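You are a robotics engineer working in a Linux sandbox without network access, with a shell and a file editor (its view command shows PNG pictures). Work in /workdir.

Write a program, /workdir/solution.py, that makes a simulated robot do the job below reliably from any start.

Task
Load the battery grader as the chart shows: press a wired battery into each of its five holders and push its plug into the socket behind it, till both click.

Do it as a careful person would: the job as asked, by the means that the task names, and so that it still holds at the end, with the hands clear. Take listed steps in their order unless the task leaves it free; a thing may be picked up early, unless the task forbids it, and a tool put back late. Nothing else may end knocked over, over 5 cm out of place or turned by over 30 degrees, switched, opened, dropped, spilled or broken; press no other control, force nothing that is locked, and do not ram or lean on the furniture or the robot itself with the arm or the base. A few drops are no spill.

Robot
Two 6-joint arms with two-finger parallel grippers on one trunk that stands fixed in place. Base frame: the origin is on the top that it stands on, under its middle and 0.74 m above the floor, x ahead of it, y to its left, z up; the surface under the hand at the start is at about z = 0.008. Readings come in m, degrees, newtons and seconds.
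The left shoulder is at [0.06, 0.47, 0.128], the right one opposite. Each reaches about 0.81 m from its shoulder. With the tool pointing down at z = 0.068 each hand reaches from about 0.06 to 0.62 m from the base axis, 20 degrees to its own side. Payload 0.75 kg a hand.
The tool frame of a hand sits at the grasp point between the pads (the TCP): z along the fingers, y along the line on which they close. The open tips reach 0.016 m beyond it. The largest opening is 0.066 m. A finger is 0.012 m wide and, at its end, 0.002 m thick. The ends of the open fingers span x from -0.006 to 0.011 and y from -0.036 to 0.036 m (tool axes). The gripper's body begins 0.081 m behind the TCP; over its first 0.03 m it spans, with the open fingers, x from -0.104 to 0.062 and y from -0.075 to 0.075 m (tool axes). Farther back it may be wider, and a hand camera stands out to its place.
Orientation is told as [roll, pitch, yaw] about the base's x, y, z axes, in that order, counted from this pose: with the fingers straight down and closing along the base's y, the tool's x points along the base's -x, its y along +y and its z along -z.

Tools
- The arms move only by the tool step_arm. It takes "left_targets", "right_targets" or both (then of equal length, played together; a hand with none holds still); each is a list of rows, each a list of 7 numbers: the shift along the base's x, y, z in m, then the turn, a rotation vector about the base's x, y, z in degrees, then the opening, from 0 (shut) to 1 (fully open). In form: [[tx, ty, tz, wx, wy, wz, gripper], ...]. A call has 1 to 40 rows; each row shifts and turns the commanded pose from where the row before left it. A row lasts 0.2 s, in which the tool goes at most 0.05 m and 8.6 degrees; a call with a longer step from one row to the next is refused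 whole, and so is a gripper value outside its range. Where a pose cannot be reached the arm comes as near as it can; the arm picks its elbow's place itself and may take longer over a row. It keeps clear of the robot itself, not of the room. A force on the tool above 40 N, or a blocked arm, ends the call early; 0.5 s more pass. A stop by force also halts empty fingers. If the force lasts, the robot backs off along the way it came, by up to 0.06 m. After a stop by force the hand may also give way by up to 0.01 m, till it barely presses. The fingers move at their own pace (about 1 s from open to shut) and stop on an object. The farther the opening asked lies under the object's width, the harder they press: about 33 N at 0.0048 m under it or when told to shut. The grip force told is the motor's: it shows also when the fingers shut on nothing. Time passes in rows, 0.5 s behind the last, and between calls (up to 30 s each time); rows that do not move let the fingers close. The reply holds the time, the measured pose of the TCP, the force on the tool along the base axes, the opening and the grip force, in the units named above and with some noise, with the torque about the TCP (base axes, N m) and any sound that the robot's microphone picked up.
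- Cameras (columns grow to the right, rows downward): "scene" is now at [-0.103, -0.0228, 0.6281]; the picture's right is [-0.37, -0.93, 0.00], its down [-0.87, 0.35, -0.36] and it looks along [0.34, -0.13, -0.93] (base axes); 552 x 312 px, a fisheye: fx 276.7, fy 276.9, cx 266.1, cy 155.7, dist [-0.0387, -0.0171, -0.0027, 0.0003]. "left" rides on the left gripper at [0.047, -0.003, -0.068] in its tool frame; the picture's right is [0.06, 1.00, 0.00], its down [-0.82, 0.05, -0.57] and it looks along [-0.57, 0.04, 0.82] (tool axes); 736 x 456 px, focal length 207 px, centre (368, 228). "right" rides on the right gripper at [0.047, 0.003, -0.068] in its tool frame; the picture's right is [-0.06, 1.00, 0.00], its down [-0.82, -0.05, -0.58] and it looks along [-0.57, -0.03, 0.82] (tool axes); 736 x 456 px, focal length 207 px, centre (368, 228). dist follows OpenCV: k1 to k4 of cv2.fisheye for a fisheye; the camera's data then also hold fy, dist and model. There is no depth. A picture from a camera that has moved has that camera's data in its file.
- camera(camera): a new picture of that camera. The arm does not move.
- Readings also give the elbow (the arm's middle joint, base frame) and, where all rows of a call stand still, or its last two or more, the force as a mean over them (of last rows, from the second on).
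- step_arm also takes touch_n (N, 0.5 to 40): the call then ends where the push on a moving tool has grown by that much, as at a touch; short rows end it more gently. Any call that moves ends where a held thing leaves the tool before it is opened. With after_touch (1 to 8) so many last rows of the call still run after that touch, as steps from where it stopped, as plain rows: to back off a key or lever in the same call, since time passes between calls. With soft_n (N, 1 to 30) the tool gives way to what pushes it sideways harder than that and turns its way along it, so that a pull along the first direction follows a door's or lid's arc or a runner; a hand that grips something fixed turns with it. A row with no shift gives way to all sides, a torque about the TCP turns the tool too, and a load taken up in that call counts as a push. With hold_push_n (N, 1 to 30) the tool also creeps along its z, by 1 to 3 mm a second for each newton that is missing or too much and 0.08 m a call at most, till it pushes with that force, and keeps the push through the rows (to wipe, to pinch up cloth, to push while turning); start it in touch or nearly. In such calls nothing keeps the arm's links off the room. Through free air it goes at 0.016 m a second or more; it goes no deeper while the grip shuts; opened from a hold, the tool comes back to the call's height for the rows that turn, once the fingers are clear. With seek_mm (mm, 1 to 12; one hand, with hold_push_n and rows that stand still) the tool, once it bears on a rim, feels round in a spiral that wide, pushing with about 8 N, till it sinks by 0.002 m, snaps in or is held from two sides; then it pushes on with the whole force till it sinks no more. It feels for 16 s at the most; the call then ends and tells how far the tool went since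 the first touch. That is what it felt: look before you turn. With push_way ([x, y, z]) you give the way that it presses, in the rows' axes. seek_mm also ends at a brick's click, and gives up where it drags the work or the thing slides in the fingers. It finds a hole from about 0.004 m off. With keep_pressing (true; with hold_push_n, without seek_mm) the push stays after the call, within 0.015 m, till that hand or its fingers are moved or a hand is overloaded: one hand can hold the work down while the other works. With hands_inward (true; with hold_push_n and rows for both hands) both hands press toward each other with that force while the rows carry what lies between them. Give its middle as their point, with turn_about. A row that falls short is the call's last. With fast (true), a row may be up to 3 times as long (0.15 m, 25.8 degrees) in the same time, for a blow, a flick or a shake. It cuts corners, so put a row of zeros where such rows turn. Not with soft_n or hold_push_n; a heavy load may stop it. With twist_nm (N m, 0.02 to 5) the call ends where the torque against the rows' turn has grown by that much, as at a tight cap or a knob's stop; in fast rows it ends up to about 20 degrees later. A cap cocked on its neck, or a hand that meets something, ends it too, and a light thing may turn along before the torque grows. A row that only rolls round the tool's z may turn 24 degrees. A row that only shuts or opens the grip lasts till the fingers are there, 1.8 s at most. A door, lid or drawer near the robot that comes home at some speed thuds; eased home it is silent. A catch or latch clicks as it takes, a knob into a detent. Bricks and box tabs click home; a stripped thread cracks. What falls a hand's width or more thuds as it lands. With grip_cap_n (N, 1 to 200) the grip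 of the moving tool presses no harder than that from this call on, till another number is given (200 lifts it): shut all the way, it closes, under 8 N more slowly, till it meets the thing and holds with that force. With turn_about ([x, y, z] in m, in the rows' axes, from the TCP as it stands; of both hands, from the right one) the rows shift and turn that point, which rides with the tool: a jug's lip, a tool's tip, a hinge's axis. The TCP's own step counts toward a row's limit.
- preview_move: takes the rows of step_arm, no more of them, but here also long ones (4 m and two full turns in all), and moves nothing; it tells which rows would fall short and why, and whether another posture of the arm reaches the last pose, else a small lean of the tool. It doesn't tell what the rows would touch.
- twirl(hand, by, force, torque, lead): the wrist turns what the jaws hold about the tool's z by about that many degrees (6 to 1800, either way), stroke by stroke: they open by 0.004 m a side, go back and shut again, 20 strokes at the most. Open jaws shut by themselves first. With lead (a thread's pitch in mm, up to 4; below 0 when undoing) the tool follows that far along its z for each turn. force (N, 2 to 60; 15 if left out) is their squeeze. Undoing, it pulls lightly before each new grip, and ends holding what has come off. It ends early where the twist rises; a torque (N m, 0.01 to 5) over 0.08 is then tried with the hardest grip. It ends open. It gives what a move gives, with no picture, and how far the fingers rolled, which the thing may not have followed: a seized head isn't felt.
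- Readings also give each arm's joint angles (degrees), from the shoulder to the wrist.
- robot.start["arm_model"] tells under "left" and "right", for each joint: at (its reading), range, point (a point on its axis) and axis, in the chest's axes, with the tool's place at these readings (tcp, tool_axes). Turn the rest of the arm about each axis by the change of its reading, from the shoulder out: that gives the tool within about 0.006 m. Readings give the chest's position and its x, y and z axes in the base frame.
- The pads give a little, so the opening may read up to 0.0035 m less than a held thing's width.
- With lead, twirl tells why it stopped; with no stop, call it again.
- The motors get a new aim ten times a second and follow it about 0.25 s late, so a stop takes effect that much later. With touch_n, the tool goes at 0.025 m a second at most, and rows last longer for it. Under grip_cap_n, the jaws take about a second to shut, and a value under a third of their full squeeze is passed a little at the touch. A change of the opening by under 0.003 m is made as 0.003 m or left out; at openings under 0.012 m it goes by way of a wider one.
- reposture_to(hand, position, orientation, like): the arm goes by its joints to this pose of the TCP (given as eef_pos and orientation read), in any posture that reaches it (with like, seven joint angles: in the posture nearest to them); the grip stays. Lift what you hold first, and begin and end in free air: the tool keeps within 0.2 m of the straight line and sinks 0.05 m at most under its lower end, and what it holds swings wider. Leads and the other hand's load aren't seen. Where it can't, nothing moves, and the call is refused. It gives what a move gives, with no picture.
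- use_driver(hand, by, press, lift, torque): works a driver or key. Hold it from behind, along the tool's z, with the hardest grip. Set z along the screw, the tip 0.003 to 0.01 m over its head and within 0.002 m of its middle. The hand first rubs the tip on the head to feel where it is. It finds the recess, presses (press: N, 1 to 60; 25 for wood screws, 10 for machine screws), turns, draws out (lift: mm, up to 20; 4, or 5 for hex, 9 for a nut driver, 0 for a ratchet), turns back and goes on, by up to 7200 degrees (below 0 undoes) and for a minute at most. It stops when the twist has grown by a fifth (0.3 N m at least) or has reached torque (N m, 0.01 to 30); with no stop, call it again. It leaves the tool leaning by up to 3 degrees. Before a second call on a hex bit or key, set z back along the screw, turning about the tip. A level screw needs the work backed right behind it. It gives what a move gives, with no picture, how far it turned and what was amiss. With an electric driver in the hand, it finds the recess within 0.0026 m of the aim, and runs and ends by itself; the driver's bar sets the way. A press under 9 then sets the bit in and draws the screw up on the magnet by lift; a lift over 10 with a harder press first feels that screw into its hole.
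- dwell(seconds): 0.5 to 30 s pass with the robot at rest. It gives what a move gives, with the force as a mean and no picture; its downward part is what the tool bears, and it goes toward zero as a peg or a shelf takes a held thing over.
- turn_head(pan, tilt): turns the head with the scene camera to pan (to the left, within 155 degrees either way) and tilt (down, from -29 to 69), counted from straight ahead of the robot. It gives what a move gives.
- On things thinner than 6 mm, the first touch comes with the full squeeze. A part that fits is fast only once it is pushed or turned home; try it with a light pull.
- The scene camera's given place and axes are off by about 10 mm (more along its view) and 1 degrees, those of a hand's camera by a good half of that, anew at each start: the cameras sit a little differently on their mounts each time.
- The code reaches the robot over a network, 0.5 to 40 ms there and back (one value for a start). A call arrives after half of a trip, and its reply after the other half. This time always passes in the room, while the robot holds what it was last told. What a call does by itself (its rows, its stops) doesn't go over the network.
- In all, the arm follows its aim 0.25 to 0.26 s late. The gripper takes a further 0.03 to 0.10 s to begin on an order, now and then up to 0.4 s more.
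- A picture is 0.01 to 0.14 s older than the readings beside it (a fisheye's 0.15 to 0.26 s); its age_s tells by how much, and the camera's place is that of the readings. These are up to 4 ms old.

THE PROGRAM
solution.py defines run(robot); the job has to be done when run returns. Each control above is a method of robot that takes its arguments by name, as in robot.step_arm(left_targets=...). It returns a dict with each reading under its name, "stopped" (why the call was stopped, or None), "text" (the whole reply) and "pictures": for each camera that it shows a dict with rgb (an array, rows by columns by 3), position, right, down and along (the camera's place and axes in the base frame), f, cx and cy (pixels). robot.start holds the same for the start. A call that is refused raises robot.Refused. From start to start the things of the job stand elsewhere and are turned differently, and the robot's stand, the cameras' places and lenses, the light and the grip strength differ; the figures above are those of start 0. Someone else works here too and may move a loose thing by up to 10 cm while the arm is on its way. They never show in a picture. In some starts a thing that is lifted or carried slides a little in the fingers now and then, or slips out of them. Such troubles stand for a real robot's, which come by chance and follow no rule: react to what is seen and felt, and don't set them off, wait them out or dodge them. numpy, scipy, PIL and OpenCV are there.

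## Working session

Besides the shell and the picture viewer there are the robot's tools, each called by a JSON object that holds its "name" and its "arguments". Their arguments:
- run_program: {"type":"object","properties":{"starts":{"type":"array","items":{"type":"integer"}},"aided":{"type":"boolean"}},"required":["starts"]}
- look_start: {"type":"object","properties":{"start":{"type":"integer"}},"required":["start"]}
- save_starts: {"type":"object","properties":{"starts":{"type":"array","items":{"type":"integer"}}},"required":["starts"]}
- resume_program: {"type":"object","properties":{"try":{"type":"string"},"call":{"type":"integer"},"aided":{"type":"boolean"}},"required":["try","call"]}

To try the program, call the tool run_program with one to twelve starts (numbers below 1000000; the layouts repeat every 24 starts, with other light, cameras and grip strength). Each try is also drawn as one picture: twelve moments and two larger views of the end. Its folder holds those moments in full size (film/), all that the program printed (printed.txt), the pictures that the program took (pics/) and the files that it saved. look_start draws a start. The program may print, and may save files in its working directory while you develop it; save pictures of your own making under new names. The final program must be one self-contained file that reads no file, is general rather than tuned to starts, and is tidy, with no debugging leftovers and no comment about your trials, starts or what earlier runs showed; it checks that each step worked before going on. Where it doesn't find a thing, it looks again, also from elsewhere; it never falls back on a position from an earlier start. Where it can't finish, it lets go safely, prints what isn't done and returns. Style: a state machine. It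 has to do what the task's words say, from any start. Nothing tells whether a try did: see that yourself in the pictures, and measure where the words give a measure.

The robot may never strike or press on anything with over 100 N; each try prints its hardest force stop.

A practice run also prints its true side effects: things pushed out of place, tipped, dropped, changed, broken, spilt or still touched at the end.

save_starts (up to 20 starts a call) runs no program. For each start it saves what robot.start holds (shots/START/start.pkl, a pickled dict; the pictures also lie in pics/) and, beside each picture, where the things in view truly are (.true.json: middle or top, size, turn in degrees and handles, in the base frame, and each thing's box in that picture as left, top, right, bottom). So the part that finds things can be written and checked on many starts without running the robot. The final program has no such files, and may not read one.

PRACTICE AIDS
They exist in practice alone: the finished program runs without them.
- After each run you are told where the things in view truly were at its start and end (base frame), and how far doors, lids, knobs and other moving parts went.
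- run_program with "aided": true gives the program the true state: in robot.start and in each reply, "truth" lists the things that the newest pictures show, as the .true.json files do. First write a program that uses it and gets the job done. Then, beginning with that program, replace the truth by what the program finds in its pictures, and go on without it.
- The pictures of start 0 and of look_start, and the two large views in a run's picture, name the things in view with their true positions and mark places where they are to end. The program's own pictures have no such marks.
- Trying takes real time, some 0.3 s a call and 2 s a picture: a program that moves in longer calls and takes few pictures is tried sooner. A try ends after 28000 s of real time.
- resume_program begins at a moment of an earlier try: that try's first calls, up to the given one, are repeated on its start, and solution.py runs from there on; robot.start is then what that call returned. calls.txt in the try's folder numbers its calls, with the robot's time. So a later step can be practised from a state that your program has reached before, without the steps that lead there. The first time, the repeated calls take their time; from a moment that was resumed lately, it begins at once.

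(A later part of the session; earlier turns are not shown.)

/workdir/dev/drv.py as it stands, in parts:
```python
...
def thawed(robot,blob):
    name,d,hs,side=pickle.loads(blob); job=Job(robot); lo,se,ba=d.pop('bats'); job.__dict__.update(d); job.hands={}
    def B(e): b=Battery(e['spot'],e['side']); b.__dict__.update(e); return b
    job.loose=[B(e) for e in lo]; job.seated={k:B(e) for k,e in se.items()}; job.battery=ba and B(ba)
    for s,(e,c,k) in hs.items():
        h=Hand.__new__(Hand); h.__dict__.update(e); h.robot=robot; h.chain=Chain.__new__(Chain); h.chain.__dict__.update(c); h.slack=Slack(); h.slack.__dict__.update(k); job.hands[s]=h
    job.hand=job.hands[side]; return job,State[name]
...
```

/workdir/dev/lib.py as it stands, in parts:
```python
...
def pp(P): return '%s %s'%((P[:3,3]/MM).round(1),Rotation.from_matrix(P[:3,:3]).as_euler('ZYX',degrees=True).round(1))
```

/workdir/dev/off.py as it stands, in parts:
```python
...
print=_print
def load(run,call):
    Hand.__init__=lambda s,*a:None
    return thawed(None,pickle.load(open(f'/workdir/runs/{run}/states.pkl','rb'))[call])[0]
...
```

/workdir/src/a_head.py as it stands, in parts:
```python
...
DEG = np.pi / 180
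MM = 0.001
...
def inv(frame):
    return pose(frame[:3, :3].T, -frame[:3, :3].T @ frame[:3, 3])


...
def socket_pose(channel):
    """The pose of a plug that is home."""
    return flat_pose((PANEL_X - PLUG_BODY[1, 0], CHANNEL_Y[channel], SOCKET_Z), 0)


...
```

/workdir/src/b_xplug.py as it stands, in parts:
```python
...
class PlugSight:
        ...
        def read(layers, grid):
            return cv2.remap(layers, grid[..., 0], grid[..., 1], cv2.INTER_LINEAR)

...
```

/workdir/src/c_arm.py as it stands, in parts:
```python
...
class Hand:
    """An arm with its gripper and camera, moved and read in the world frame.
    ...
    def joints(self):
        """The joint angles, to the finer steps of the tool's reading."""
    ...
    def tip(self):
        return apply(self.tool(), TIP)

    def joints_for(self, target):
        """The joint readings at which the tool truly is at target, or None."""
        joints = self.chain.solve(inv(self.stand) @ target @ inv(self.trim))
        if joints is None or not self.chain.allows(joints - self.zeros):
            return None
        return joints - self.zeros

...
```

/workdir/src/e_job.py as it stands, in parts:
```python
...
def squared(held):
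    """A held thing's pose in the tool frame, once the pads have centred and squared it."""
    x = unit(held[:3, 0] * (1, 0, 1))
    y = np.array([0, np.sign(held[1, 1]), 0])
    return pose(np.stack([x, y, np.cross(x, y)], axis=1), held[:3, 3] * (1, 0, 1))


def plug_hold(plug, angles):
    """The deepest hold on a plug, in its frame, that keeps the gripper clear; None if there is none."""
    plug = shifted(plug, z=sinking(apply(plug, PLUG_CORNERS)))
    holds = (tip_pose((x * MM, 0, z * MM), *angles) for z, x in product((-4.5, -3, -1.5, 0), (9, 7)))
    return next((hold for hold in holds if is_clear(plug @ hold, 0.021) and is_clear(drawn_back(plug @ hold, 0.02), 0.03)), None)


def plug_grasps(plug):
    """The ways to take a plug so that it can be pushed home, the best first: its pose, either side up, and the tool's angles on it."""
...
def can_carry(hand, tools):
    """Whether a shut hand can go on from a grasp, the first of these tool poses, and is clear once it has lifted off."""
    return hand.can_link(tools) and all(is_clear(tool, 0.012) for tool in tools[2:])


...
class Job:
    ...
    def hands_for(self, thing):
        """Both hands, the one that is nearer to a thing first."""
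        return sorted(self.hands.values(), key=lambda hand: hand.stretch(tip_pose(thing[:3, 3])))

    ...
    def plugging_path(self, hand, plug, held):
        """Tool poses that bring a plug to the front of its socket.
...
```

```bash
cd /workdir; cat > /tmp/h2.py <<'E'
exec(open('/workdir/dev/off.py').read())
S=pickle.load(open('/workdir/runs/076_start88/states.pkl','rb'))
for n in sorted(S):
    if 585<n<640 or n in (889,897):
        job=load('076_start88',n); h=job.hands['left']; print(n,(h.joints()/DEG).round(),(h.tip()/MM).round())
print(h.chain.limits.T/DEG)
job=load('076_start88',589); h=job.hands['left']
print(pp(job.plug))
k=0
for plug,angles in plug_grasps(job.plug):
    hold=plug_hold(plug,angles); g=plug@hold; held=squared(inv(hold))
    for hand in job.hands_for(socket_pose(0)):
        path=job.plugging_path(hand,g@held,held)
        if can_carry(hand,[g]+path):
            k+=1
            if k<9: print(hand.side,(angles/DEG).round(),(hand.joints_for(g)/DEG).round(),[(hand.joints_for(t)[3:]/DEG).round().tolist() for t in path[:3]])
E
python3 /tmp/h2.py; grep -n -A3 "\[600\]" runs/076_start88/log.txt | cut -c1-300; cat src/b_vision.py
```

```text
589 [52. 27. 71. -4. 79. 54.] [ 48. 169. 111.]
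605 [  47.   11.  106. -175.   44.  175.] [148. 131. 334.]
613 [ -1. -25. 115.  -4. -47.   7.] [113. 546. 573.]
624 [   5.  -46.  121.  -16. -105.   15.] [-252.  495.  639.]
639 [  1. -55. 135. -43.  -2.  44.] [ 26. 544. 442.]
889 [ -70.  -63.  145.  -58. -105.   97.] [-105.  482.  460.]
897 [ -77.  -65.  148.  -56. -105.  101.] [-102.  496.  455.]
[[-175. -104.    2. -175. -105. -175.]
 [ 175.   70.  178.  175.  126.  175.]]
[133.  117.8  71.9] [-63.5 -34.4   5.3]
left [15. 30.  9.] [  50.   26.  106. -155.   17.  158.] [[-151.0, 16.0, 154.0], [-44.0, 33.0, 66.0], [-29.0, 41.0, 56.0]]
left [28. 30.  9.] [  53.   27.  104. -124.   19.  140.] [[-119.0, 19.0, 136.0], [-38.0, 35.0, 61.0], [-26.0, 43.0, 52.0]]
left [-28.  22.  -9.] [  37.   31.   88.   62.   36. -100.] [[60.0, 36.0, -98.0], [60.0, 37.0, -98.0], [32.0, 20.0, -52.0]]
left [28. 38.  9.] [  54.   29.  107. -141.   30.  158.] [[-138.0, 29.0, 155.0], [-59.0, 29.0, 82.0], [-40.0, 36.0, 67.0]]
154:   [600] ['left hand out of reach, approached as far as the arm can: row 10 (row 10: joint 6 at its end (1 is at the shoulder); short by 0.002 m and 6.0 degrees)']
155-    pregrasp [130.3 113.5  71.9] [-58.1 -33.6  10.6] -7
156-PICK_PLUG: the plug is no longer where it was
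157-    left tip [136.3 110.   86.2] rot [-27.1 -63.8 -46. ] F [ 0.4 -1.2  0.9] w 0.0218 g 0.0 n 601

# ---------------------------------------------------------------------------- pictures

class View:
    """A picture with its lens, and the colour layers that the edge fits use."""

    def __init__(self, picture):
        self.rgb = np.asarray(picture["rgb"], np.float32)
        self.focal = np.array([picture["f"], picture.get("fy", picture["f"])])
        self.centre = np.array([picture["cx"], picture["cy"]]) - 0.5
        self.fisheye = picture.get("dist") if picture.get("model") == "fisheye" else None
        axes = np.stack([picture[name] for name in ("right", "down", "along")], axis=1)
        self.told = pose(Rotation.from_matrix(axes).as_matrix(), picture["position"])
        self.camera = None
        self.cover = np.zeros(self.rgb.shape[:2], bool)
        self.smooth = cv2.GaussianBlur(self.rgb, (0, 0), 0.7)

    def pixels(self, points):
        """Where points of the camera's frame show in the picture."""
        flat = points[..., :2] / np.maximum(points[..., 2:], 1e-4)
        if self.fisheye is not None:
            radius = np.maximum(np.linalg.norm(flat, axis=-1, keepdims=True), 1e-9)
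            angle = np.arctan(radius)
            bend = 1 + sum(k * angle ** (2 * i + 2) for i, k in enumerate(self.fisheye))
            flat = flat * angle * bend / radius
        return flat * self.focal + self.centre

    def colours(self, pixels):
        """The colours at a grid of pixel positions; black outside of the picture."""
        grid = np.clip(pixels, -9, 9999).astype(np.float32)
        return cv2.remap(self.smooth, grid[..., 0], grid[..., 1], cv2.INTER_LINEAR)

    def contains(self, pixels, margin=3):
        size = np.array(self.rgb.shape[1::-1])
        return np.all((pixels > margin) & (pixels < size - 1 - margin), axis=-1)

    def shows(self, points):
        """Which world points lie in the picture and not behind the fingers."""
        pixels = self.pixels(apply(inv(self.camera), points))
        inside = self.contains(pixels)
        columns, rows = np.moveaxis((pixels * inside[..., None]).astype(int), -1, 0)
        return inside & ~self.cover[rows, columns]

    def plan(self, middle, half, height, step):
        """The level plane at that height as seen from above, and the place of each pixel."""
        xs, ys = (m + np.arange(-h, h + step / 2, step) for m, h in zip(middle, half))
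        places = np.stack(np.meshgrid(xs, ys, indexing="ij"), axis=-1)
        points = np.dstack([places, np.full(places.shape[:2], height)])
        return self.colours(self.pixels(apply(inv(self.camera), points))), places


def grey(rgb):
    return rgb.mean(axis=-1)


def blueness(rgb):
    return (rgb[..., 2] - rgb[..., 0]) / (grey(rgb) + 20)


def yellowness(rgb):
    return ((rgb[..., 0] + rgb[..., 1]) / 2 - rgb[..., 2]) / (grey(rgb) + 20)


def redness(rgb):
    return (rgb[..., 0] - rgb[..., 1]) / (grey(rgb) + 20)


# Kinds of edges: colour weights that rise outward, and a test of the colours inside and outside.
DARK, YELLOW, BLUE, WHITE, SHADED_YELLOW = range(5)
EDGE_WEIGHTS = np.array([[1 / 3, 1 / 3, 1 / 3], [-0.5, -0.5, 1], [1, 0, -1], [-0.2, -0.3, -0.5], [-0.5, -0.5, 1]])
EDGE_TESTS = (
    lambda inside, outside: (grey(inside) < 0.7 * grey(outside)) & (blueness(inside) < 0.35),
    lambda inside, outside: (yellowness(inside) > 0.4) & (grey(outside) > 0.7 * grey(inside)),
    lambda inside, outside: (blueness(inside) > 0.4) & (blueness(outside) < 0.6 * blueness(inside)),
    lambda inside, outside: grey(inside) > grey(outside) + 4,
    lambda inside, outside: (yellowness(inside) > np.maximum(yellowness(outside), 0.12) + 0.15) & (grey(outside) > 0.6 * grey(inside)),
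)


def sampled(segments):
    """Edge points with direction, outward side and kind, from (from, to, outward, kind, count)."""
    rows = [np.r_[np.add(a, t * np.subtract(b, a)), np.subtract(b, a), outward, kind]
            for a, b, outward, kind, count in segments for t in (np.arange(count) + 0.5) / count]
    return np.array(rows)


def find_edges(view, edges, seen, reach):
    """Look across each edge point for its edge: which were found, where, and the normals."""
    points = apply(seen, edges[:, :3])
    here = view.pixels(points)
    along, outward = (view.pixels(points + 1e-4 * unit(edges[:, i:i + 3]) @ seen[:3, :3].T) - here
                      for i in (3, 6))
    along = unit(along)
    normal = along[:, ::-1] * (1, -1)
    normal *= np.where(np.sum(normal * outward, axis=1) < 0, -1, 1)[:, None]
    kind = edges[:, 9].astype(int)
    offsets = np.arange(-reach - 2.5, reach + 2.6, 0.5)
    line = here[:, None] + normal[:, None] * offsets[:, None]
    strips = [view.colours(line + side * along[:, None]) for side in (-1, 0, 1)]
    colours = sum(strips) / 3
    level = np.einsum("nkc,nc->nk", colours, EDGE_WEIGHTS[kind])
    rise = level[:, 2:] - level[:, :-2]
    before, peak, after = rise[:, 3:-5], rise[:, 4:-4], rise[:, 5:-3]
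    crosswise = np.einsum("nkc,nc->nk", strips[2] - strips[0], EDGE_WEIGHTS[kind])[:, 5:-5] / 2
    good = (peak >= before) & (peak > after) & (peak > 2.5) & (np.abs(crosswise) < 0.6 * peak + 1)
    for index, test in enumerate(EDGE_TESTS):
        rows = kind == index
        good[rows] &= test(colours[rows, 1:-9], colours[rows, 9:-1])
    best = np.argmax(good * peak / (1 + (offsets[5:-5] / reach) ** 2), axis=1)
    pick = np.arange(len(best)), best
    bend = np.minimum(before[pick] - 2 * peak[pick] + after[pick], -1e-6)
    offset = offsets[5:-5][best] + np.clip(0.25 * (before[pick] - after[pick]) / bend, -0.5, 0.5)
    found = good[pick] & (points[:, 2] > 0.015) & view.contains(here, reach / 2 + 3)
    return found, here + normal * offset[:, None], normal


class Fit:
    """A model laid onto its edges in a picture.

    The model's frame is given in a reference frame, in which the camera stands at `camera`.
    `spread` holds the doubt of the guess, as standard deviations of a nudge in the model's axes.
    """

    def __init__(self, view, outline, camera, guess, spread, reaches, pivot=(0, 0, 0)):
        start = inv(camera) @ guess
        prior = np.diag(1 / np.square(spread))
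        step = np.zeros(6)
        for reach in reaches:
            seen = start @ self._motion(step, pivot)
            edges = outline(inv(seen)[:3, 3])
            found, target, normal = find_edges(view, edges, seen, reach)
            points, target, normal = edges[found, :3], target[found], normal[found]
            scale = max(reach / 5, 0.4)
            for _ in range(4):
                seen = start @ self._motion(step, pivot)
                local = apply(seen, points)
                miss = np.sum((view.pixels(local) - target) * normal, axis=1)
                lateral = normal * view.focal / local[:, 2:]
                depth = -np.sum(lateral * local[:, :2], axis=1) / local[:, 2]
                slope = np.c_[lateral, depth] @ seen[:3, :3]
                jacobian = np.c_[np.cross(points - pivot, slope), slope]
                weight = 1 / (1 + (miss / scale) ** 2) / (1.5 * scale) ** 2
                self.information = jacobian.T @ (jacobian * weight[:, None]) + prior
                step -= np.linalg.solve(self.information, jacobian.T @ (weight * miss) + prior @ step)
        self.step = step
        self.pose = guess @ self._motion(step, pivot)
        self.matched = edges[found][np.abs(miss) < 0.8]
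        self.count = len(self.matched)

    @staticmethod
    def _motion(step, pivot):
        turn = rot(step[:3])
        return pose(turn, pivot + step[3:] - turn @ pivot)


def grader_outline(eye):
    """The outlines of the holders' bases, of the sockets' yellow marks and of their holes."""
    half_x, half_y = HOLDER_HALF
    segments = []
    for y in CHANNEL_Y:
        for side in (1, -1):
            edge = y + side * half_y
            z = PLATE_Z if side * (eye[1] - edge) > 0 else HOLDER_Z
            segments.append(((-0.018, edge, z), (0.018, edge, z), (0, side, 0), DARK, 7))
            end = side * half_x
            if side * (eye[0] - end) > 0:
                segments.append(((end, y - 0.011, PLATE_Z), (end, y + 0.011, PLATE_Z), (side, 0, 0), DARK, 6))
            for (wide, high), kind, count in ((MARK_HALF, YELLOW, 5), (HOLE_HALF, DARK, 2)):
                for sense in (np.array([0, 1, 0]), np.array([0, 0, 1])):
                    middle = np.array([PANEL_X, y, SOCKET_Z]) + side * sense * (0, wide, high)
                    run = 0.75 * (1 - sense) * (0, wide, high)
                    segments.append((middle - run, middle + run, side * sense, kind, count))
    return sampled(segments)


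def finger_lines(width):
    """For each finger at that opening, in the tool frame: its inner, end and outer edge."""
    lines = np.array([[(-1.4, -0.2, 16.2), (-13.0, 3.0, -14.3)], [(-1.4, -0.2, 16.2), (8.5, -0.2, 16.0)],
                      [(8.5, 1.4, 16.0), (12.9, 9.9, -4.2)]]) * MM + (0, width / 2, 0)
    return lines, lines * (1, -1, 1)


def finger_outline(width):
    segments = []
    for side, lines in zip((1, -1), finger_lines(width)):
        for (a, b), outward, count in zip(lines, ((0, -side, 0), (0, -side, 0), (1, side, 0)), (12, 6, 10)):
            segments.append((a + 0.12 * (b - a), b - 0.12 * (b - a), outward, DARK, count))
    edges = sampled(segments)
    return lambda eye: edges


def finger_cover(view, mount, width):
    """The part of a hand's picture that its own fingers hide."""
    cover = np.zeros(view.rgb.shape[:2], np.uint8)
    for lines in finger_lines(width):
        inner, _, outer = view.pixels(apply(inv(mount), lines))
        far = [line[0] + 2000 * unit(line[1] - line[0]) for line in (inner, outer)]
        cv2.fillConvexPoly(cover, np.round([far[0], inner[0], outer[0], far[1]]).astype(np.int32), 1)
    return cv2.dilate(cover, np.ones((5, 5), np.uint8)) > 0


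def cell_outline(eye):
    """The outline of a battery as seen from eye."""
    toward = np.arctan2(eye[2], eye[1])
    spread = np.arccos(min(CELL_R / np.hypot(eye[1], eye[2]), 0.99))
    axis = np.array([1.0, 0, 0])
    segments = []
    for side in (1, -1):
        angle = toward + side * spread
        out = np.array([0, np.cos(angle), np.sin(angle)])
        segments.append((CELL_R * out - 0.029 * axis, CELL_R * out + 0.029 * axis, out, BLUE, 20))
        facing = side * eye[0] > CELL_HALF
        for angle in toward + np.pi * facing + np.linspace(-1, 1, 9):
            out = np.array([0, np.cos(angle), np.sin(angle)])
            rim = (CELL_R - 0.0003) * out + side * (CELL_HALF - 0.0003) * axis
            run = 1e-4 * np.cross(axis, out)
            segments.append((rim - run, rim + run, out if facing else side * axis, BLUE, 1))
    return sampled(segments)


def blobs(mask, places):
    """Middle, direction, length and width of each patch of a plan's mask."""
    labels, count = ndimage.label(mask)
    found = []
    for index, box in enumerate(ndimage.find_objects(labels)):
        points = places[box][labels[box] == index + 1]
        if len(points) > 12:
            values, vectors = np.linalg.eigh(np.cov(points.T))
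            width, length = np.sqrt(12 * np.maximum(values, 0))
            found.append((points.mean(axis=0), np.arctan2(vectors[1, 1], vectors[0, 1]), length, width))
    return found


def find_cells(view, middle, half, step, height=CELL_R):
    """Level poses of the batteries that show around a place, each either way round."""
    rgb, places = view.plan(middle, half, height, step)
    blue = np.clip((blueness(rgb) - 0.3) / 0.3, 0, 1)
    count = int(0.045 / step)
    offsets = (np.indices((2 * count + 1,) * 2).transpose(1, 2, 0) - count) * step
    yaws = np.arange(-90, 90, 6) * DEG
    kernels = []
    for yaw in yaws:
        along, across = np.abs(offsets @ rot((0, 0, yaw))[:2, :2]).transpose(2, 0, 1)
        inside = (along < 0.03) & (across < 0.007)
        around = (along < 0.043) & (across < 0.018) & ((along > 0.036) | (across > 0.012))
        kernels.append(inside / inside.sum() - 0.7 * around / around.sum())
    cells = []
    while len(cells) < 8:
        scores = np.array([cv2.filter2D(blue, -1, kernel) for kernel in kernels])
        turn, *peak = np.unravel_index(np.argmax(scores), scores.shape)
        if scores.max() < 0.5:
            break
        cells.append(flat_pose((*places[tuple(peak)], height), yaws[turn]))
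        along, across = np.abs((places - cells[-1][:2, 3]) @ cells[-1][:2, :2]).transpose(2, 0, 1)
        blue[(along < 0.036) & (across < 0.01)] = 0
    return cells


def find_holder_row(view, middle, half):
    """Middle, yaw and apparent scale of the row of five holders in view.camera's frame, or None."""
    rgb, places = view.plan(middle, half, HOLDER_Z, 1.5 * MM)
    level = grey(rgb)
    dark = (level > 0) & (level < 0.55 * ndimage.maximum_filter(ndimage.uniform_filter(level, 5), 25))
    spots = np.array([b[0] for b in blobs(dark & (blueness(rgb) < 0.35), places)
                      if 0.06 < b[2] < 0.105 and 0.02 < b[3] < 0.048]).reshape(-1, 2)
    best = None
    for first in spots:
        for last in spots:
            span = first - last
            scale = np.linalg.norm(span) / np.ptp(CHANNEL_Y)
            if not 0.85 < scale < 1.18 or span[1] < 2 * abs(span[0]):
                continue
            row = last + np.linspace(0, 1, 5)[:, None] * span
            miss = np.linalg.norm(row[:, None] - spots, axis=2).min(axis=1).max()
            beside = view.colours(view.pixels(apply(inv(view.camera), np.c_[
                row - (0.05 * scale, 0), np.full(5, PLATE_Z)])[None]))
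            if miss < 0.008 and np.median(grey(beside)) > 50 and (best is None or row[2, 0] < best[0][0]):
                best = row[2], np.arctan2(-span[0], span[1]), scale
    return best


def righted(camera, row):
    """The camera's world pose that puts a row of holders, seen from `camera`, where it belongs."""
    middle, yaw, scale = row
    world = inv(flat_pose((*middle, HOLDER_Z), yaw)) @ camera
    return pose(world[:3, :3], world[:3, 3] / scale + (0, 0, HOLDER_Z))
```

```bash
cd /workdir; cat src/b_wlead.py; cat > /tmp/h2.py <<'E'
exec(open('/workdir/dev/off.py').read())
Hand.__init__=lambda s,*a:None
for f in sorted(glob.glob('/workdir/runs/0[5-7]*/states.pkl')):
    try: S=pickle.load(open(f,'rb'))
    except Exception: continue
    ks=sorted(S)
    for i,n in enumerate(ks):
        if pickle.loads(S[n])[0]=='CARRY_PLUG':
            job=thawed(None,S[n])[0]; j=job.hand.joints()/DEG
            if abs(j[3])>60 or j[4]<30 or abs(j[5])>140: print(f.split('/')[-2],n,j[3:].round(),pickle.loads(S[ks[i+1]])[0] if i+1<len(ks) else None)
E
python3 /tmp/h2.py
```

```text
LEAD_STEPS = 36
LEAD_STEP = LEAD_LENGTH / LEAD_STEPS
BENDS = np.array([(0.0, 0.0)] + [(angle * np.cos(turn), angle * np.sin(turn))
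                                 for ring, angle in enumerate(np.array([7, 15, 27, 43, 62]) * DEG)
                                 for turn in (np.arange(8) + ring / 2) * np.pi / 4])


def lead_odds(view):
    """For each pixel, the log odds that a red lead runs there, high up and low down; zero where it may be hidden."""
    level = np.clip(100 * redness(view.smooth) + 100, 0, 255)
    neutral = min(np.median(level[grey(view.smooth) >= grey(view.smooth).mean()]), 100)
    ridge = np.maximum(level - np.maximum(cv2.medianBlur(level.astype(np.uint8), 21), neutral), 0) / 100
    odds = np.log(0.3 + 3 * ridge / (ridge + 0.3))
    blue = ndimage.maximum_filter(blueness(view.smooth), 3) > 0.4
    return np.dstack([np.where(hidden, 0, odds) for hidden in (view.cover, view.cover | blue & (odds < 0))]).astype(np.float32)


def read_at(view, odds, points):
    """The log odds of a lead at a grid of world points; zero outside of the picture."""
    grid = np.clip(view.pixels(apply(inv(view.camera), points)), -9, 9999).astype(np.float32)
    high, low = cv2.remap(odds, grid[..., 0], grid[..., 1], cv2.INTER_LINEAR).transpose(2, 0, 1)
    return np.where(points[..., 2] > HOLDER_Z + 2 * CELL_R, high, low)


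def root_odds(views, cell):
    """The mean log odds that a lead leaves a battery's +x end."""
    stubs = apply(cell, MM * GRID[GRID[:, 0] == 0][:, None] + np.outer(CELL_HALF + MM * np.arange(1.5, 6), AHEAD))
    odds = [read_at(view, lead_odds(view), stubs) for view in views]
    return np.max(np.mean(np.sum(odds, axis=0) / np.maximum(np.count_nonzero(odds, axis=0), 1), axis=1))


def trace_lead(views, cell, thorough=False, others=()):
    """Follow the lead from a battery's +x end through several pictures, by a beam search, past the traces of others.

    Gives the best trace of each likely length, the best of all first: its points, and the mean
    log odds of a step in one picture. A thorough search is wider, and also goes on under what covers the lead.
    """
    layers = [lead_odds(view) for view in views]
    for (view, layer), other in product(zip(views, layers), others):
        pixels = np.clip(view.pixels(apply(inv(view.camera), other)), -9999, 9999)
        cv2.polylines(layer, [pixels.round().astype(np.int32)], False, (0, 0), 5)
    places = apply(cell, (CELL_HALF, 0, 0) + 1.5 * MM * GRID[GRID[:, 0] == 0])
    ways = np.tile(cell[:3, 0], (len(places), 1))
    scores, trails, covered = np.zeros(len(places)), places[:, None], np.zeros(len(places), bool)
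    beam = 2500 if thorough else 500
    traces = []
    for step in range(1, LEAD_STEPS + 6):
        bends = BENDS * (1.4 if step < 5 else 1)
        across = unit(np.cross(ways, (0.01, 0.02, 1)))
        aside = bends[:, :1] * across[:, None] + bends[:, 1:] * np.cross(ways, across)[:, None]
        angle = np.linalg.norm(bends, axis=1)
        turned = np.cos(angle)[:, None] * ways[:, None] + np.sinc(angle / np.pi)[:, None] * aside
        ends = places[:, None] + LEAD_STEP * turned
        odds = [sum(read_at(view, layer, ends - back * turned) for back in (0, LEAD_STEP / 2)) / 2
                for view, layer in zip(views, layers)]
        seen = np.count_nonzero(odds, axis=0)
        gain = np.sum(odds, axis=0) / np.maximum(seen, 2) - 0.25 * (seen == 0) + 0.5 * np.minimum(np.min(odds, axis=0), 0)
        missed = gain < -0.4
        gain[missed & covered[:, None] & thorough] = -0.4
        local = apply(inv(cell), ends)
        inside = (np.abs(local[..., 0]) < CELL_HALF) & (np.linalg.norm(local[..., 1:], axis=2) < CELL_R - 1.5 * MM)
        sunk = ends[..., 2] < ground(ends, -5 * MM) - 3 * MM
        total = (scores[:, None] + gain - inside - 2 * sunk - np.log1p((np.linalg.norm(BENDS, axis=1) / (25 * DEG)) ** 2)).ravel()
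        order = np.argsort(-total)[:30 * beam]
        ends, turned = ends.reshape(-1, 3), turned.reshape(-1, 3)
        bins = (np.round(np.c_[ends[order] / size, turned[order] * 2]).astype(np.int64) @ 1000 ** np.arange(6) for size in (1.2 * MM, 5 * MM))
        keep = order[np.union1d(*(np.sort(np.unique(labels, return_index=True)[1])[:beam] for labels in bins))]
        places, ways, scores, covered = ends[keep], turned[keep], total[keep], missed.ravel()[keep]
        trails = np.concatenate([trails[keep // len(BENDS)], places[:, None]], axis=1)
        if step >= LEAD_STEPS - 2:
            traces.append((trails[0], scores[0] / (step + 1)))
    return sorted(traces, key=lambda trace: -trace[1] * len(trace[0]))


def trace_own_lead(views, cell, rivals, thorough):
    """The traces of a battery's lead.

    A stretch that a rival battery's trace shares goes to the one that needs it more; in doubt, the two do not cross.
    """
    def worth(one, two):
        apart = one[0][[0, -1], 1] - two[0][[0, -1], 1]
        return one[1] + two[1] + 0.1 * (apart.prod() > 0)

    traces, taken = trace_lead(views, cell, thorough), []
    for rival in rivals:
        own, other = traces[0], trace_lead(views, rival)[0]
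        if np.count_nonzero(gaps_between(own[0], other[0]) < 5 * MM) > 4:
            without = trace_lead(views, cell, True, taken + [other[0]])
            if worth(without[0], other) > worth(own, trace_lead(views, rival, True, [own[0]])[0]):
                traces, taken = without, taken + [other[0]]
    return traces


def lone_pieces(views, lead):
    """The pieces of a lead that have no other strand close beside or over them, from its far end back: (length up to it, pose)."""
    layers = [lead_odds(view) for view in views]
    beside = MM * np.array([[(x, side * y, z) for x in (-4, 0, 4)] for side in (1, -1) for y in (6, 7.5, 9, 10.5) for z in (-5, -2.5, 0)])
    pieces = []
    for index in range(len(lead) - 5, 8, -2):
        piece = pointing(lead[index], lead[index + 2] - lead[index - 2])
        own, others = (np.mean([read_at(view, layer, points) for view, layer in zip(views, layers)], axis=(0, 2)).max()
                       for points in (lead[None, index - 1:index + 2], apply(piece, beside)))
        looped = gaps_between(lead[None, index, :2], lead[:index - 5, :2])[0] < 0.011
        if others < 0 < own and abs(piece[2, 0]) < 0.7 and not looped:
            pieces.append((index * LEAD_LENGTH / max(len(lead) - 1, LEAD_STEPS), piece))
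    return pieces
050_start11 373 [-61.  42.  90.] TOUCH_PANEL
050_start11 1103 [-82.  47. 100.] TOUCH_PANEL
050_start13 595 [-93.  37. 122.] TOUCH_PANEL
050_start13 797 [-64.  51. 102.] TOUCH_PANEL
050_start13 848 [-48.  27.  81.] TOUCH_PANEL
050_start13 938 [-66.  45. 107.] TOUCH_PANEL
050_start13 2348 [-28.  27.  66.] TOUCH_PANEL
050_start13 3066 [-20.  20.  63.] TOUCH_PANEL
050_start17 393 [-100.   30.  138.] TOUCH_PANEL
050_start17 568 [-124.   66.  156.] TOUCH_PANEL
050_start17 771 [-70.  52. 106.] TOUCH_PANEL
050_start17 860 [-32.  17.  69.] TOUCH_PANEL
050_start17 1050 [-68.  52. 101.] TOUCH_PANEL
050_start17 1896 [-84.  29. 139.] TOUCH_PANEL
050_start17 2781 [-97.  60. 108.] TOUCH_PANEL
050_start17 3058 [-3. 11. 43.] TOUCH_PANEL
050_start21 712 [-60.  57. 137.] TOUCH_PANEL
050_start21 780 [-38.  26.  96.] TOUCH_PANEL
050_start21 897 [-60.  76. 122.] TOUCH_PANEL
050_start21 1011 [-37.  28. 101.] TOUCH_PANEL
050_start21 1128 [-66.  63. 116.] TOUCH_PANEL
050_start21 1622 [-11.  15.  62.] TOUCH_PANEL
050_start21 2584 [-35.  22.  84.] TOUCH_PANEL
050_start21 2671 [-22.  28. 114.] TOUCH_PANEL
050_start21 3323 [-31.  30.  88.] TOUCH_PANEL
050_start21 3410 [-39.  28. 118.] TOUCH_PANEL
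050_start22 700 [-87.  55. 115.] TOUCH_PANEL
050_start22 900 [-69.  30.  94.] TOUCH_PANEL
050_start22 2815 [-22.  27.  79.] TOUCH_PANEL
050_start3 335 [-71.  49. 108.] TOUCH_PANEL
050_start3 435 [-22.  28.  60.] TOUCH_PANEL
050_start3 544 [-66.  59.  98.] TOUCH_PANEL
050_start3 729 [-74.  27.  92.] TOUCH_PANEL
050_start3 904 [-65.  54. 100.] TOUCH_PANEL
050_start3 1106 [-40.  24.  47.] TOUCH_PANEL
050_start4 494 [-61.  56.  91.] TOUCH_PANEL
050_start4 790 [-118.   22.  120.] TOUCH_PANEL
050_start4 1002 [-65.  55. 106.] TOUCH_PANEL
050_start4 1097 [-26.  30.  84.] TOUCH_PANEL
050_start4 1840 [-21.  22.  70.] TOUCH_PANEL
050_start4 3257 [-21.  29.  70.] TOUCH_PANEL
050_start6 711 [-62.  65.  90.] TOUCH_PANEL
050_start6 891 [-79.  12. 112.] TOUCH_PANEL
050_start6 1084 [-73.  26. 124.] TOUCH_PANEL
050_start6 1251 [-77.  49. 110.] CHECK_CELL
050_start6 1381 [-63.  36.  73.] TOUCH_PANEL
050_start6 1437 [-18.  27.  55.] TOUCH_PANEL
050_start6 1553 [-53.  28.  73.] TOUCH_PANEL
050_start6 2085 [ 7. 22. 23.] TOUCH_PANEL
050_start6 3508 [19. 27. 31.] TOUCH_PANEL
051_start3 338 [-9.  9. 23.] TOUCH_PANEL
051_start3 442 [-70.  57. 103.] TOUCH_PANEL
051_start3 516 [-66.  27.  81.] TOUCH_PANEL
051_start3 651 [-26.  12.  63.] TOUCH_PANEL
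051_start3 916 [-15.  22.  49.] TOUCH_PANEL
052_start13 609 [-96.  36. 123.] TOUCH_PANEL
052_start13 678 [-65.  48. 104.] TOUCH_PANEL
052_start13 759 [-66.  51.  91.] TOUCH_PANEL
053_start10 337 [-85.  53. 116.] TOUCH_PANEL
053_start10 410 [-61.  60.  95.] TOUCH_PANEL
053_start10 496 [-73.  40. 103.] TOUCH_PANEL
053_start10 640 [-64.  60.  93.] TOUCH_PANEL
053_start15 336 [-67.  47.  98.] TOUCH_PANEL
053_start15 411 [-74.  52. 111.] TOUCH_PANEL
053_start15 483 [-90.  32. 126.] TOUCH_PANEL
053_start15 553 [-71.  53. 118.] TOUCH_PANEL
053_start15 627 [-72.  54. 104.] TOUCH_PANEL
053_start16 573 [-69.  41.  95.] TOUCH_PANEL
053_start16 653 [-70.  50. 100.] TOUCH_PANEL
053_start16 819 [-54.  21.  82.] TOUCH_PANEL
053_start18 558 [-92.  37. 123.] TOUCH_PANEL
053_start18 632 [-129.   34.  167.] TOUCH_PANEL
053_start19 322 [-68.  58. 113.] TOUCH_PANEL
053_start19 414 [-64.  63. 105.] TOUCH_PANEL
053_start19 500 [-80.  40. 112.] TOUCH_PANEL
053_start19 583 [-70.  50. 107.] TOUCH_PANEL
053_start19 671 [-67.  49.  97.] TOUCH_PANEL
053_start20 451 [-123.   49.  162.] TOUCH_PANEL
053_start20 835 [-70.  71. 107.] TOUCH_PANEL
053_start23 638 [-73.  41. 107.] TOUCH_PANEL
053_start23 793 [-65.  54.  87.] TOUCH_PANEL
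053_start5 462 [-83.  31. 111.] TOUCH_PANEL
053_start5 596 [-68.  48. 102.] TOUCH_PANEL
053_start5 676 [-61.  49.  92.] TOUCH_PANEL
053_start9 454 [-64.  57. 102.] TOUCH_PANEL
053_start9 529 [-74.  35. 107.] TOUCH_PANEL
053_start9 613 [-68.  54. 110.] TOUCH_PANEL
055_start16 569 [-63.  52.  86.] TOUCH_PANEL
055_start16 637 [-64.  40.  87.] TOUCH_PANEL
055_start16 709 [-68.  52.  96.] TOUCH_PANEL
055_start16 805 [-83.  38. 115.] TOUCH_PANEL
056_start20 450 [-58.  21.  76.] TOUCH_PANEL
056_start20 533 [-64.  60.  98.] TOUCH_PANEL
056_start20 619 [-75.  57. 111.] TOUCH_PANEL
056_start20 744 [-61.  71.  94.] TOUCH_PANEL
057_start23 476 [-63.  51.  92.] TOUCH_PANEL
057_start23 555 [-104.   36.  132.] TOUCH_PANEL
057_start23 634 [-77.  44. 115.] TOUCH_PANEL
057_start23 747 [-75.  40. 112.] TOUCH_PANEL
058_start34 363 [-85.  46. 108.] TOUCH_PANEL
058_start34 430 [-61.  65.  90.] TOUCH_PANEL
058_start34 510 [-65.  40.  93.] TOUCH_PANEL
058_start34 647 [-63.  57.  93.] TOUCH_PANEL
059_start25 427 [-75.  52. 102.] TOUCH_PANEL
059_start25 506 [-82.  52. 101.] TOUCH_PANEL
059_start25 578 [-75.  61. 117.] TOUCH_PANEL
059_start25 650 [-65.  41.  99.] TOUCH_PANEL
059_start26 484 [-65.  50.  99.] TOUCH_PANEL
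059_start26 553 [-68.  41.  98.] TOUCH_PANEL
059_start26 638 [-63.  53.  91.] TOUCH_PANEL
059_start30 688 [-92.  38. 131.] TOUCH_PANEL
059_start30 763 [-69.  27.  86.] TOUCH_PANEL
059_start30 882 [-68.  60. 107.] TOUCH_PANEL
059_start30 1039 [-63.  54. 100.] TOUCH_PANEL
059_start36 865 [-104.   33.  143.] TOUCH_PANEL
059_start36 955 [-64.  51.  92.] TOUCH_PANEL
059_start36 1030 [-74.  41. 101.] TOUCH_PANEL
059_start38 575 [-89.  50. 137.] TOUCH_PANEL
059_start38 656 [-68.  56. 113.] TOUCH_PANEL
059_start38 726 [-64.  62.  99.] TOUCH_PANEL
059_start41 449 [-71.  64.  90.] TOUCH_PANEL
059_start41 521 [-79.  38. 109.] TOUCH_PANEL
059_start41 593 [-71.  53. 107.] TOUCH_PANEL
059_start41 664 [-66.  47.  93.] TOUCH_PANEL
059_start45 585 [-73.  59. 140.] TOUCH_PANEL
059_start45 725 [-65.  62. 115.] TOUCH_PANEL
059_start46 351 [-48.  24.  92.] TOUCH_PANEL
059_start46 442 [-76.  46. 109.] TOUCH_PANEL
059_start46 520 [-65.  48.  97.] TOUCH_PANEL
059_start46 591 [-69.  50. 100.] TOUCH_PANEL
066_start48 340 [-61.  56.  97.] TOUCH_PANEL
066_start48 413 [-61.  65.  90.] TOUCH_PANEL
066_start48 483 [-67.  36.  99.] TOUCH_PANEL
066_start48 551 [-82.  34. 113.] TOUCH_PANEL
066_start48 659 [-75.  35. 109.] TOUCH_PANEL
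066_start52 435 [-75.  40. 102.] TOUCH_PANEL
066_start52 510 [-64.  56.  96.] TOUCH_PANEL
066_start52 582 [-94.  36. 129.] TOUCH_PANEL
066_start52 662 [-68.  53. 108.] TOUCH_PANEL
066_start52 728 [-67.  42.  99.] TOUCH_PANEL
066_start55 484 [-63.  68. 104.] TOUCH_PANEL
066_start55 586 [-81.  44. 122.] TOUCH_PANEL
066_start55 658 [-72.  52. 112.] TOUCH_PANEL
066_start57 492 [-85.  37. 120.] TOUCH_PANEL
066_start57 561 [-69.  50. 111.] TOUCH_PANEL
066_start60 553 [-86.  42. 105.] TOUCH_PANEL
066_start60 619 [-65.  44.  94.] TOUCH_PANEL
066_start60 699 [-77.  41. 100.] TOUCH_PANEL
066_start61 416 [ -9.  61. 150.] TOUCH_PANEL
066_start61 844 [-93.  39. 124.] TOUCH_PANEL
066_start61 914 [-76.  55. 114.] TOUCH_PANEL
066_start61 995 [-62.  87. 124.] TOUCH_PANEL
066_start61 1100 [-88.  67. 118.] TOUCH_PANEL
066_start68 436 [-73.  31. 101.] TOUCH_PANEL
066_start68 506 [-69.  54. 100.] TOUCH_PANEL
066_start68 572 [-74.  53. 109.] TOUCH_PANEL
066_start71 477 [-63.  55.  93.] TOUCH_PANEL
066_start71 542 [-98.  32. 126.] TOUCH_PANEL
066_start71 610 [-70.  52. 106.] TOUCH_PANEL
066_start71 676 [-69.  58. 100.] TOUCH_PANEL
073_start61 416 [ -9.  61. 150.] TOUCH_PANEL
073_start61 711 [-10.  27.   3.] TOUCH_PANEL
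073_start61 794 [-102.   42.  134.] TOUCH_PANEL
073_start61 871 [-66.  49. 105.] TOUCH_PANEL
073_start61 991 [-60.  69. 101.] TOUCH_PANEL
074_start61 709 [-137.   30.  157.] TOUCH_PANEL
074_start61 780 [-100.   40.  131.] TOUCH_PANEL
074_start61 862 [-76.  51. 116.] TOUCH_PANEL
074_start61 985 [-64.  70. 110.] TOUCH_PANEL
076_start75 356 [-69.  51. 103.] TOUCH_PANEL
076_start75 430 [-66.  55.  99.] TOUCH_PANEL
076_start75 513 [-96.  46. 131.] TOUCH_PANEL
076_start75 567 [-62.  38.  94.] TOUCH_PANEL
076_start75 711 [-60.  55.  94.] TOUCH_PANEL
076_start77 325 [-64.  56. 100.] TOUCH_PANEL
076_start77 407 [-61.  56.  92.] TOUCH_PANEL
076_start77 483 [-85.  32. 117.] TOUCH_PANEL
076_start77 562 [-72.  47. 108.] TOUCH_PANEL
076_start77 641 [-67.  51.  95.] TOUCH_PANEL
076_start80 319 [-69.  50. 113.] TOUCH_PANEL
076_start80 460 [-75.  51. 114.] TOUCH_PANEL
076_start80 531 [-84.  45. 119.] TOUCH_PANEL
076_start80 602 [-73.  48. 102.] TOUCH_PANEL
076_start85 833 [-102.   44.  134.] TOUCH_PANEL
076_start85 903 [-74.  54. 112.] TOUCH_PANEL
076_start85 972 [-99.  56. 116.] TOUCH_PANEL
076_start87 332 [-67.  46. 102.] TOUCH_PANEL
076_start87 408 [-74.  48. 110.] TOUCH_PANEL
076_start87 476 [-92.  30. 128.] TOUCH_PANEL
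076_start87 553 [-80.  54. 125.] TOUCH_PANEL
076_start87 623 [-70.  50. 105.] TOUCH_PANEL
076_start88 639 [-66.  47.  91.] TOUCH_PANEL
076_start88 711 [-91.  31. 118.] TOUCH_PANEL
076_start88 780 [-72.  46. 106.] TOUCH_PANEL
076_start90 324 [-69.  59. 107.] TOUCH_PANEL
076_start90 395 [-71.  61. 108.] TOUCH_PANEL
076_start90 466 [-91.  36. 123.] TOUCH_PANEL
076_start90 567 [-85.  46. 115.] TOUCH_PANEL
076_start90 637 [-72.  58. 103.] TOUCH_PANEL
076_start91 332 [-66.  57. 110.] TOUCH_PANEL
076_start91 475 [-83.  35. 114.] TOUCH_PANEL
076_start91 553 [-65.  45. 103.] TOUCH_PANEL
076_start91 665 [-66.  56.  98.] TOUCH_PANEL
076_start93 407 [-63.  79. 116.] TOUCH_PANEL
076_start93 524 [-62.  60. 111.] TOUCH_PANEL
076_start93 592 [-71.  57. 138.] TOUCH_PANEL
076_start93 738 [-66.  60. 116.] TOUCH_PANEL
```

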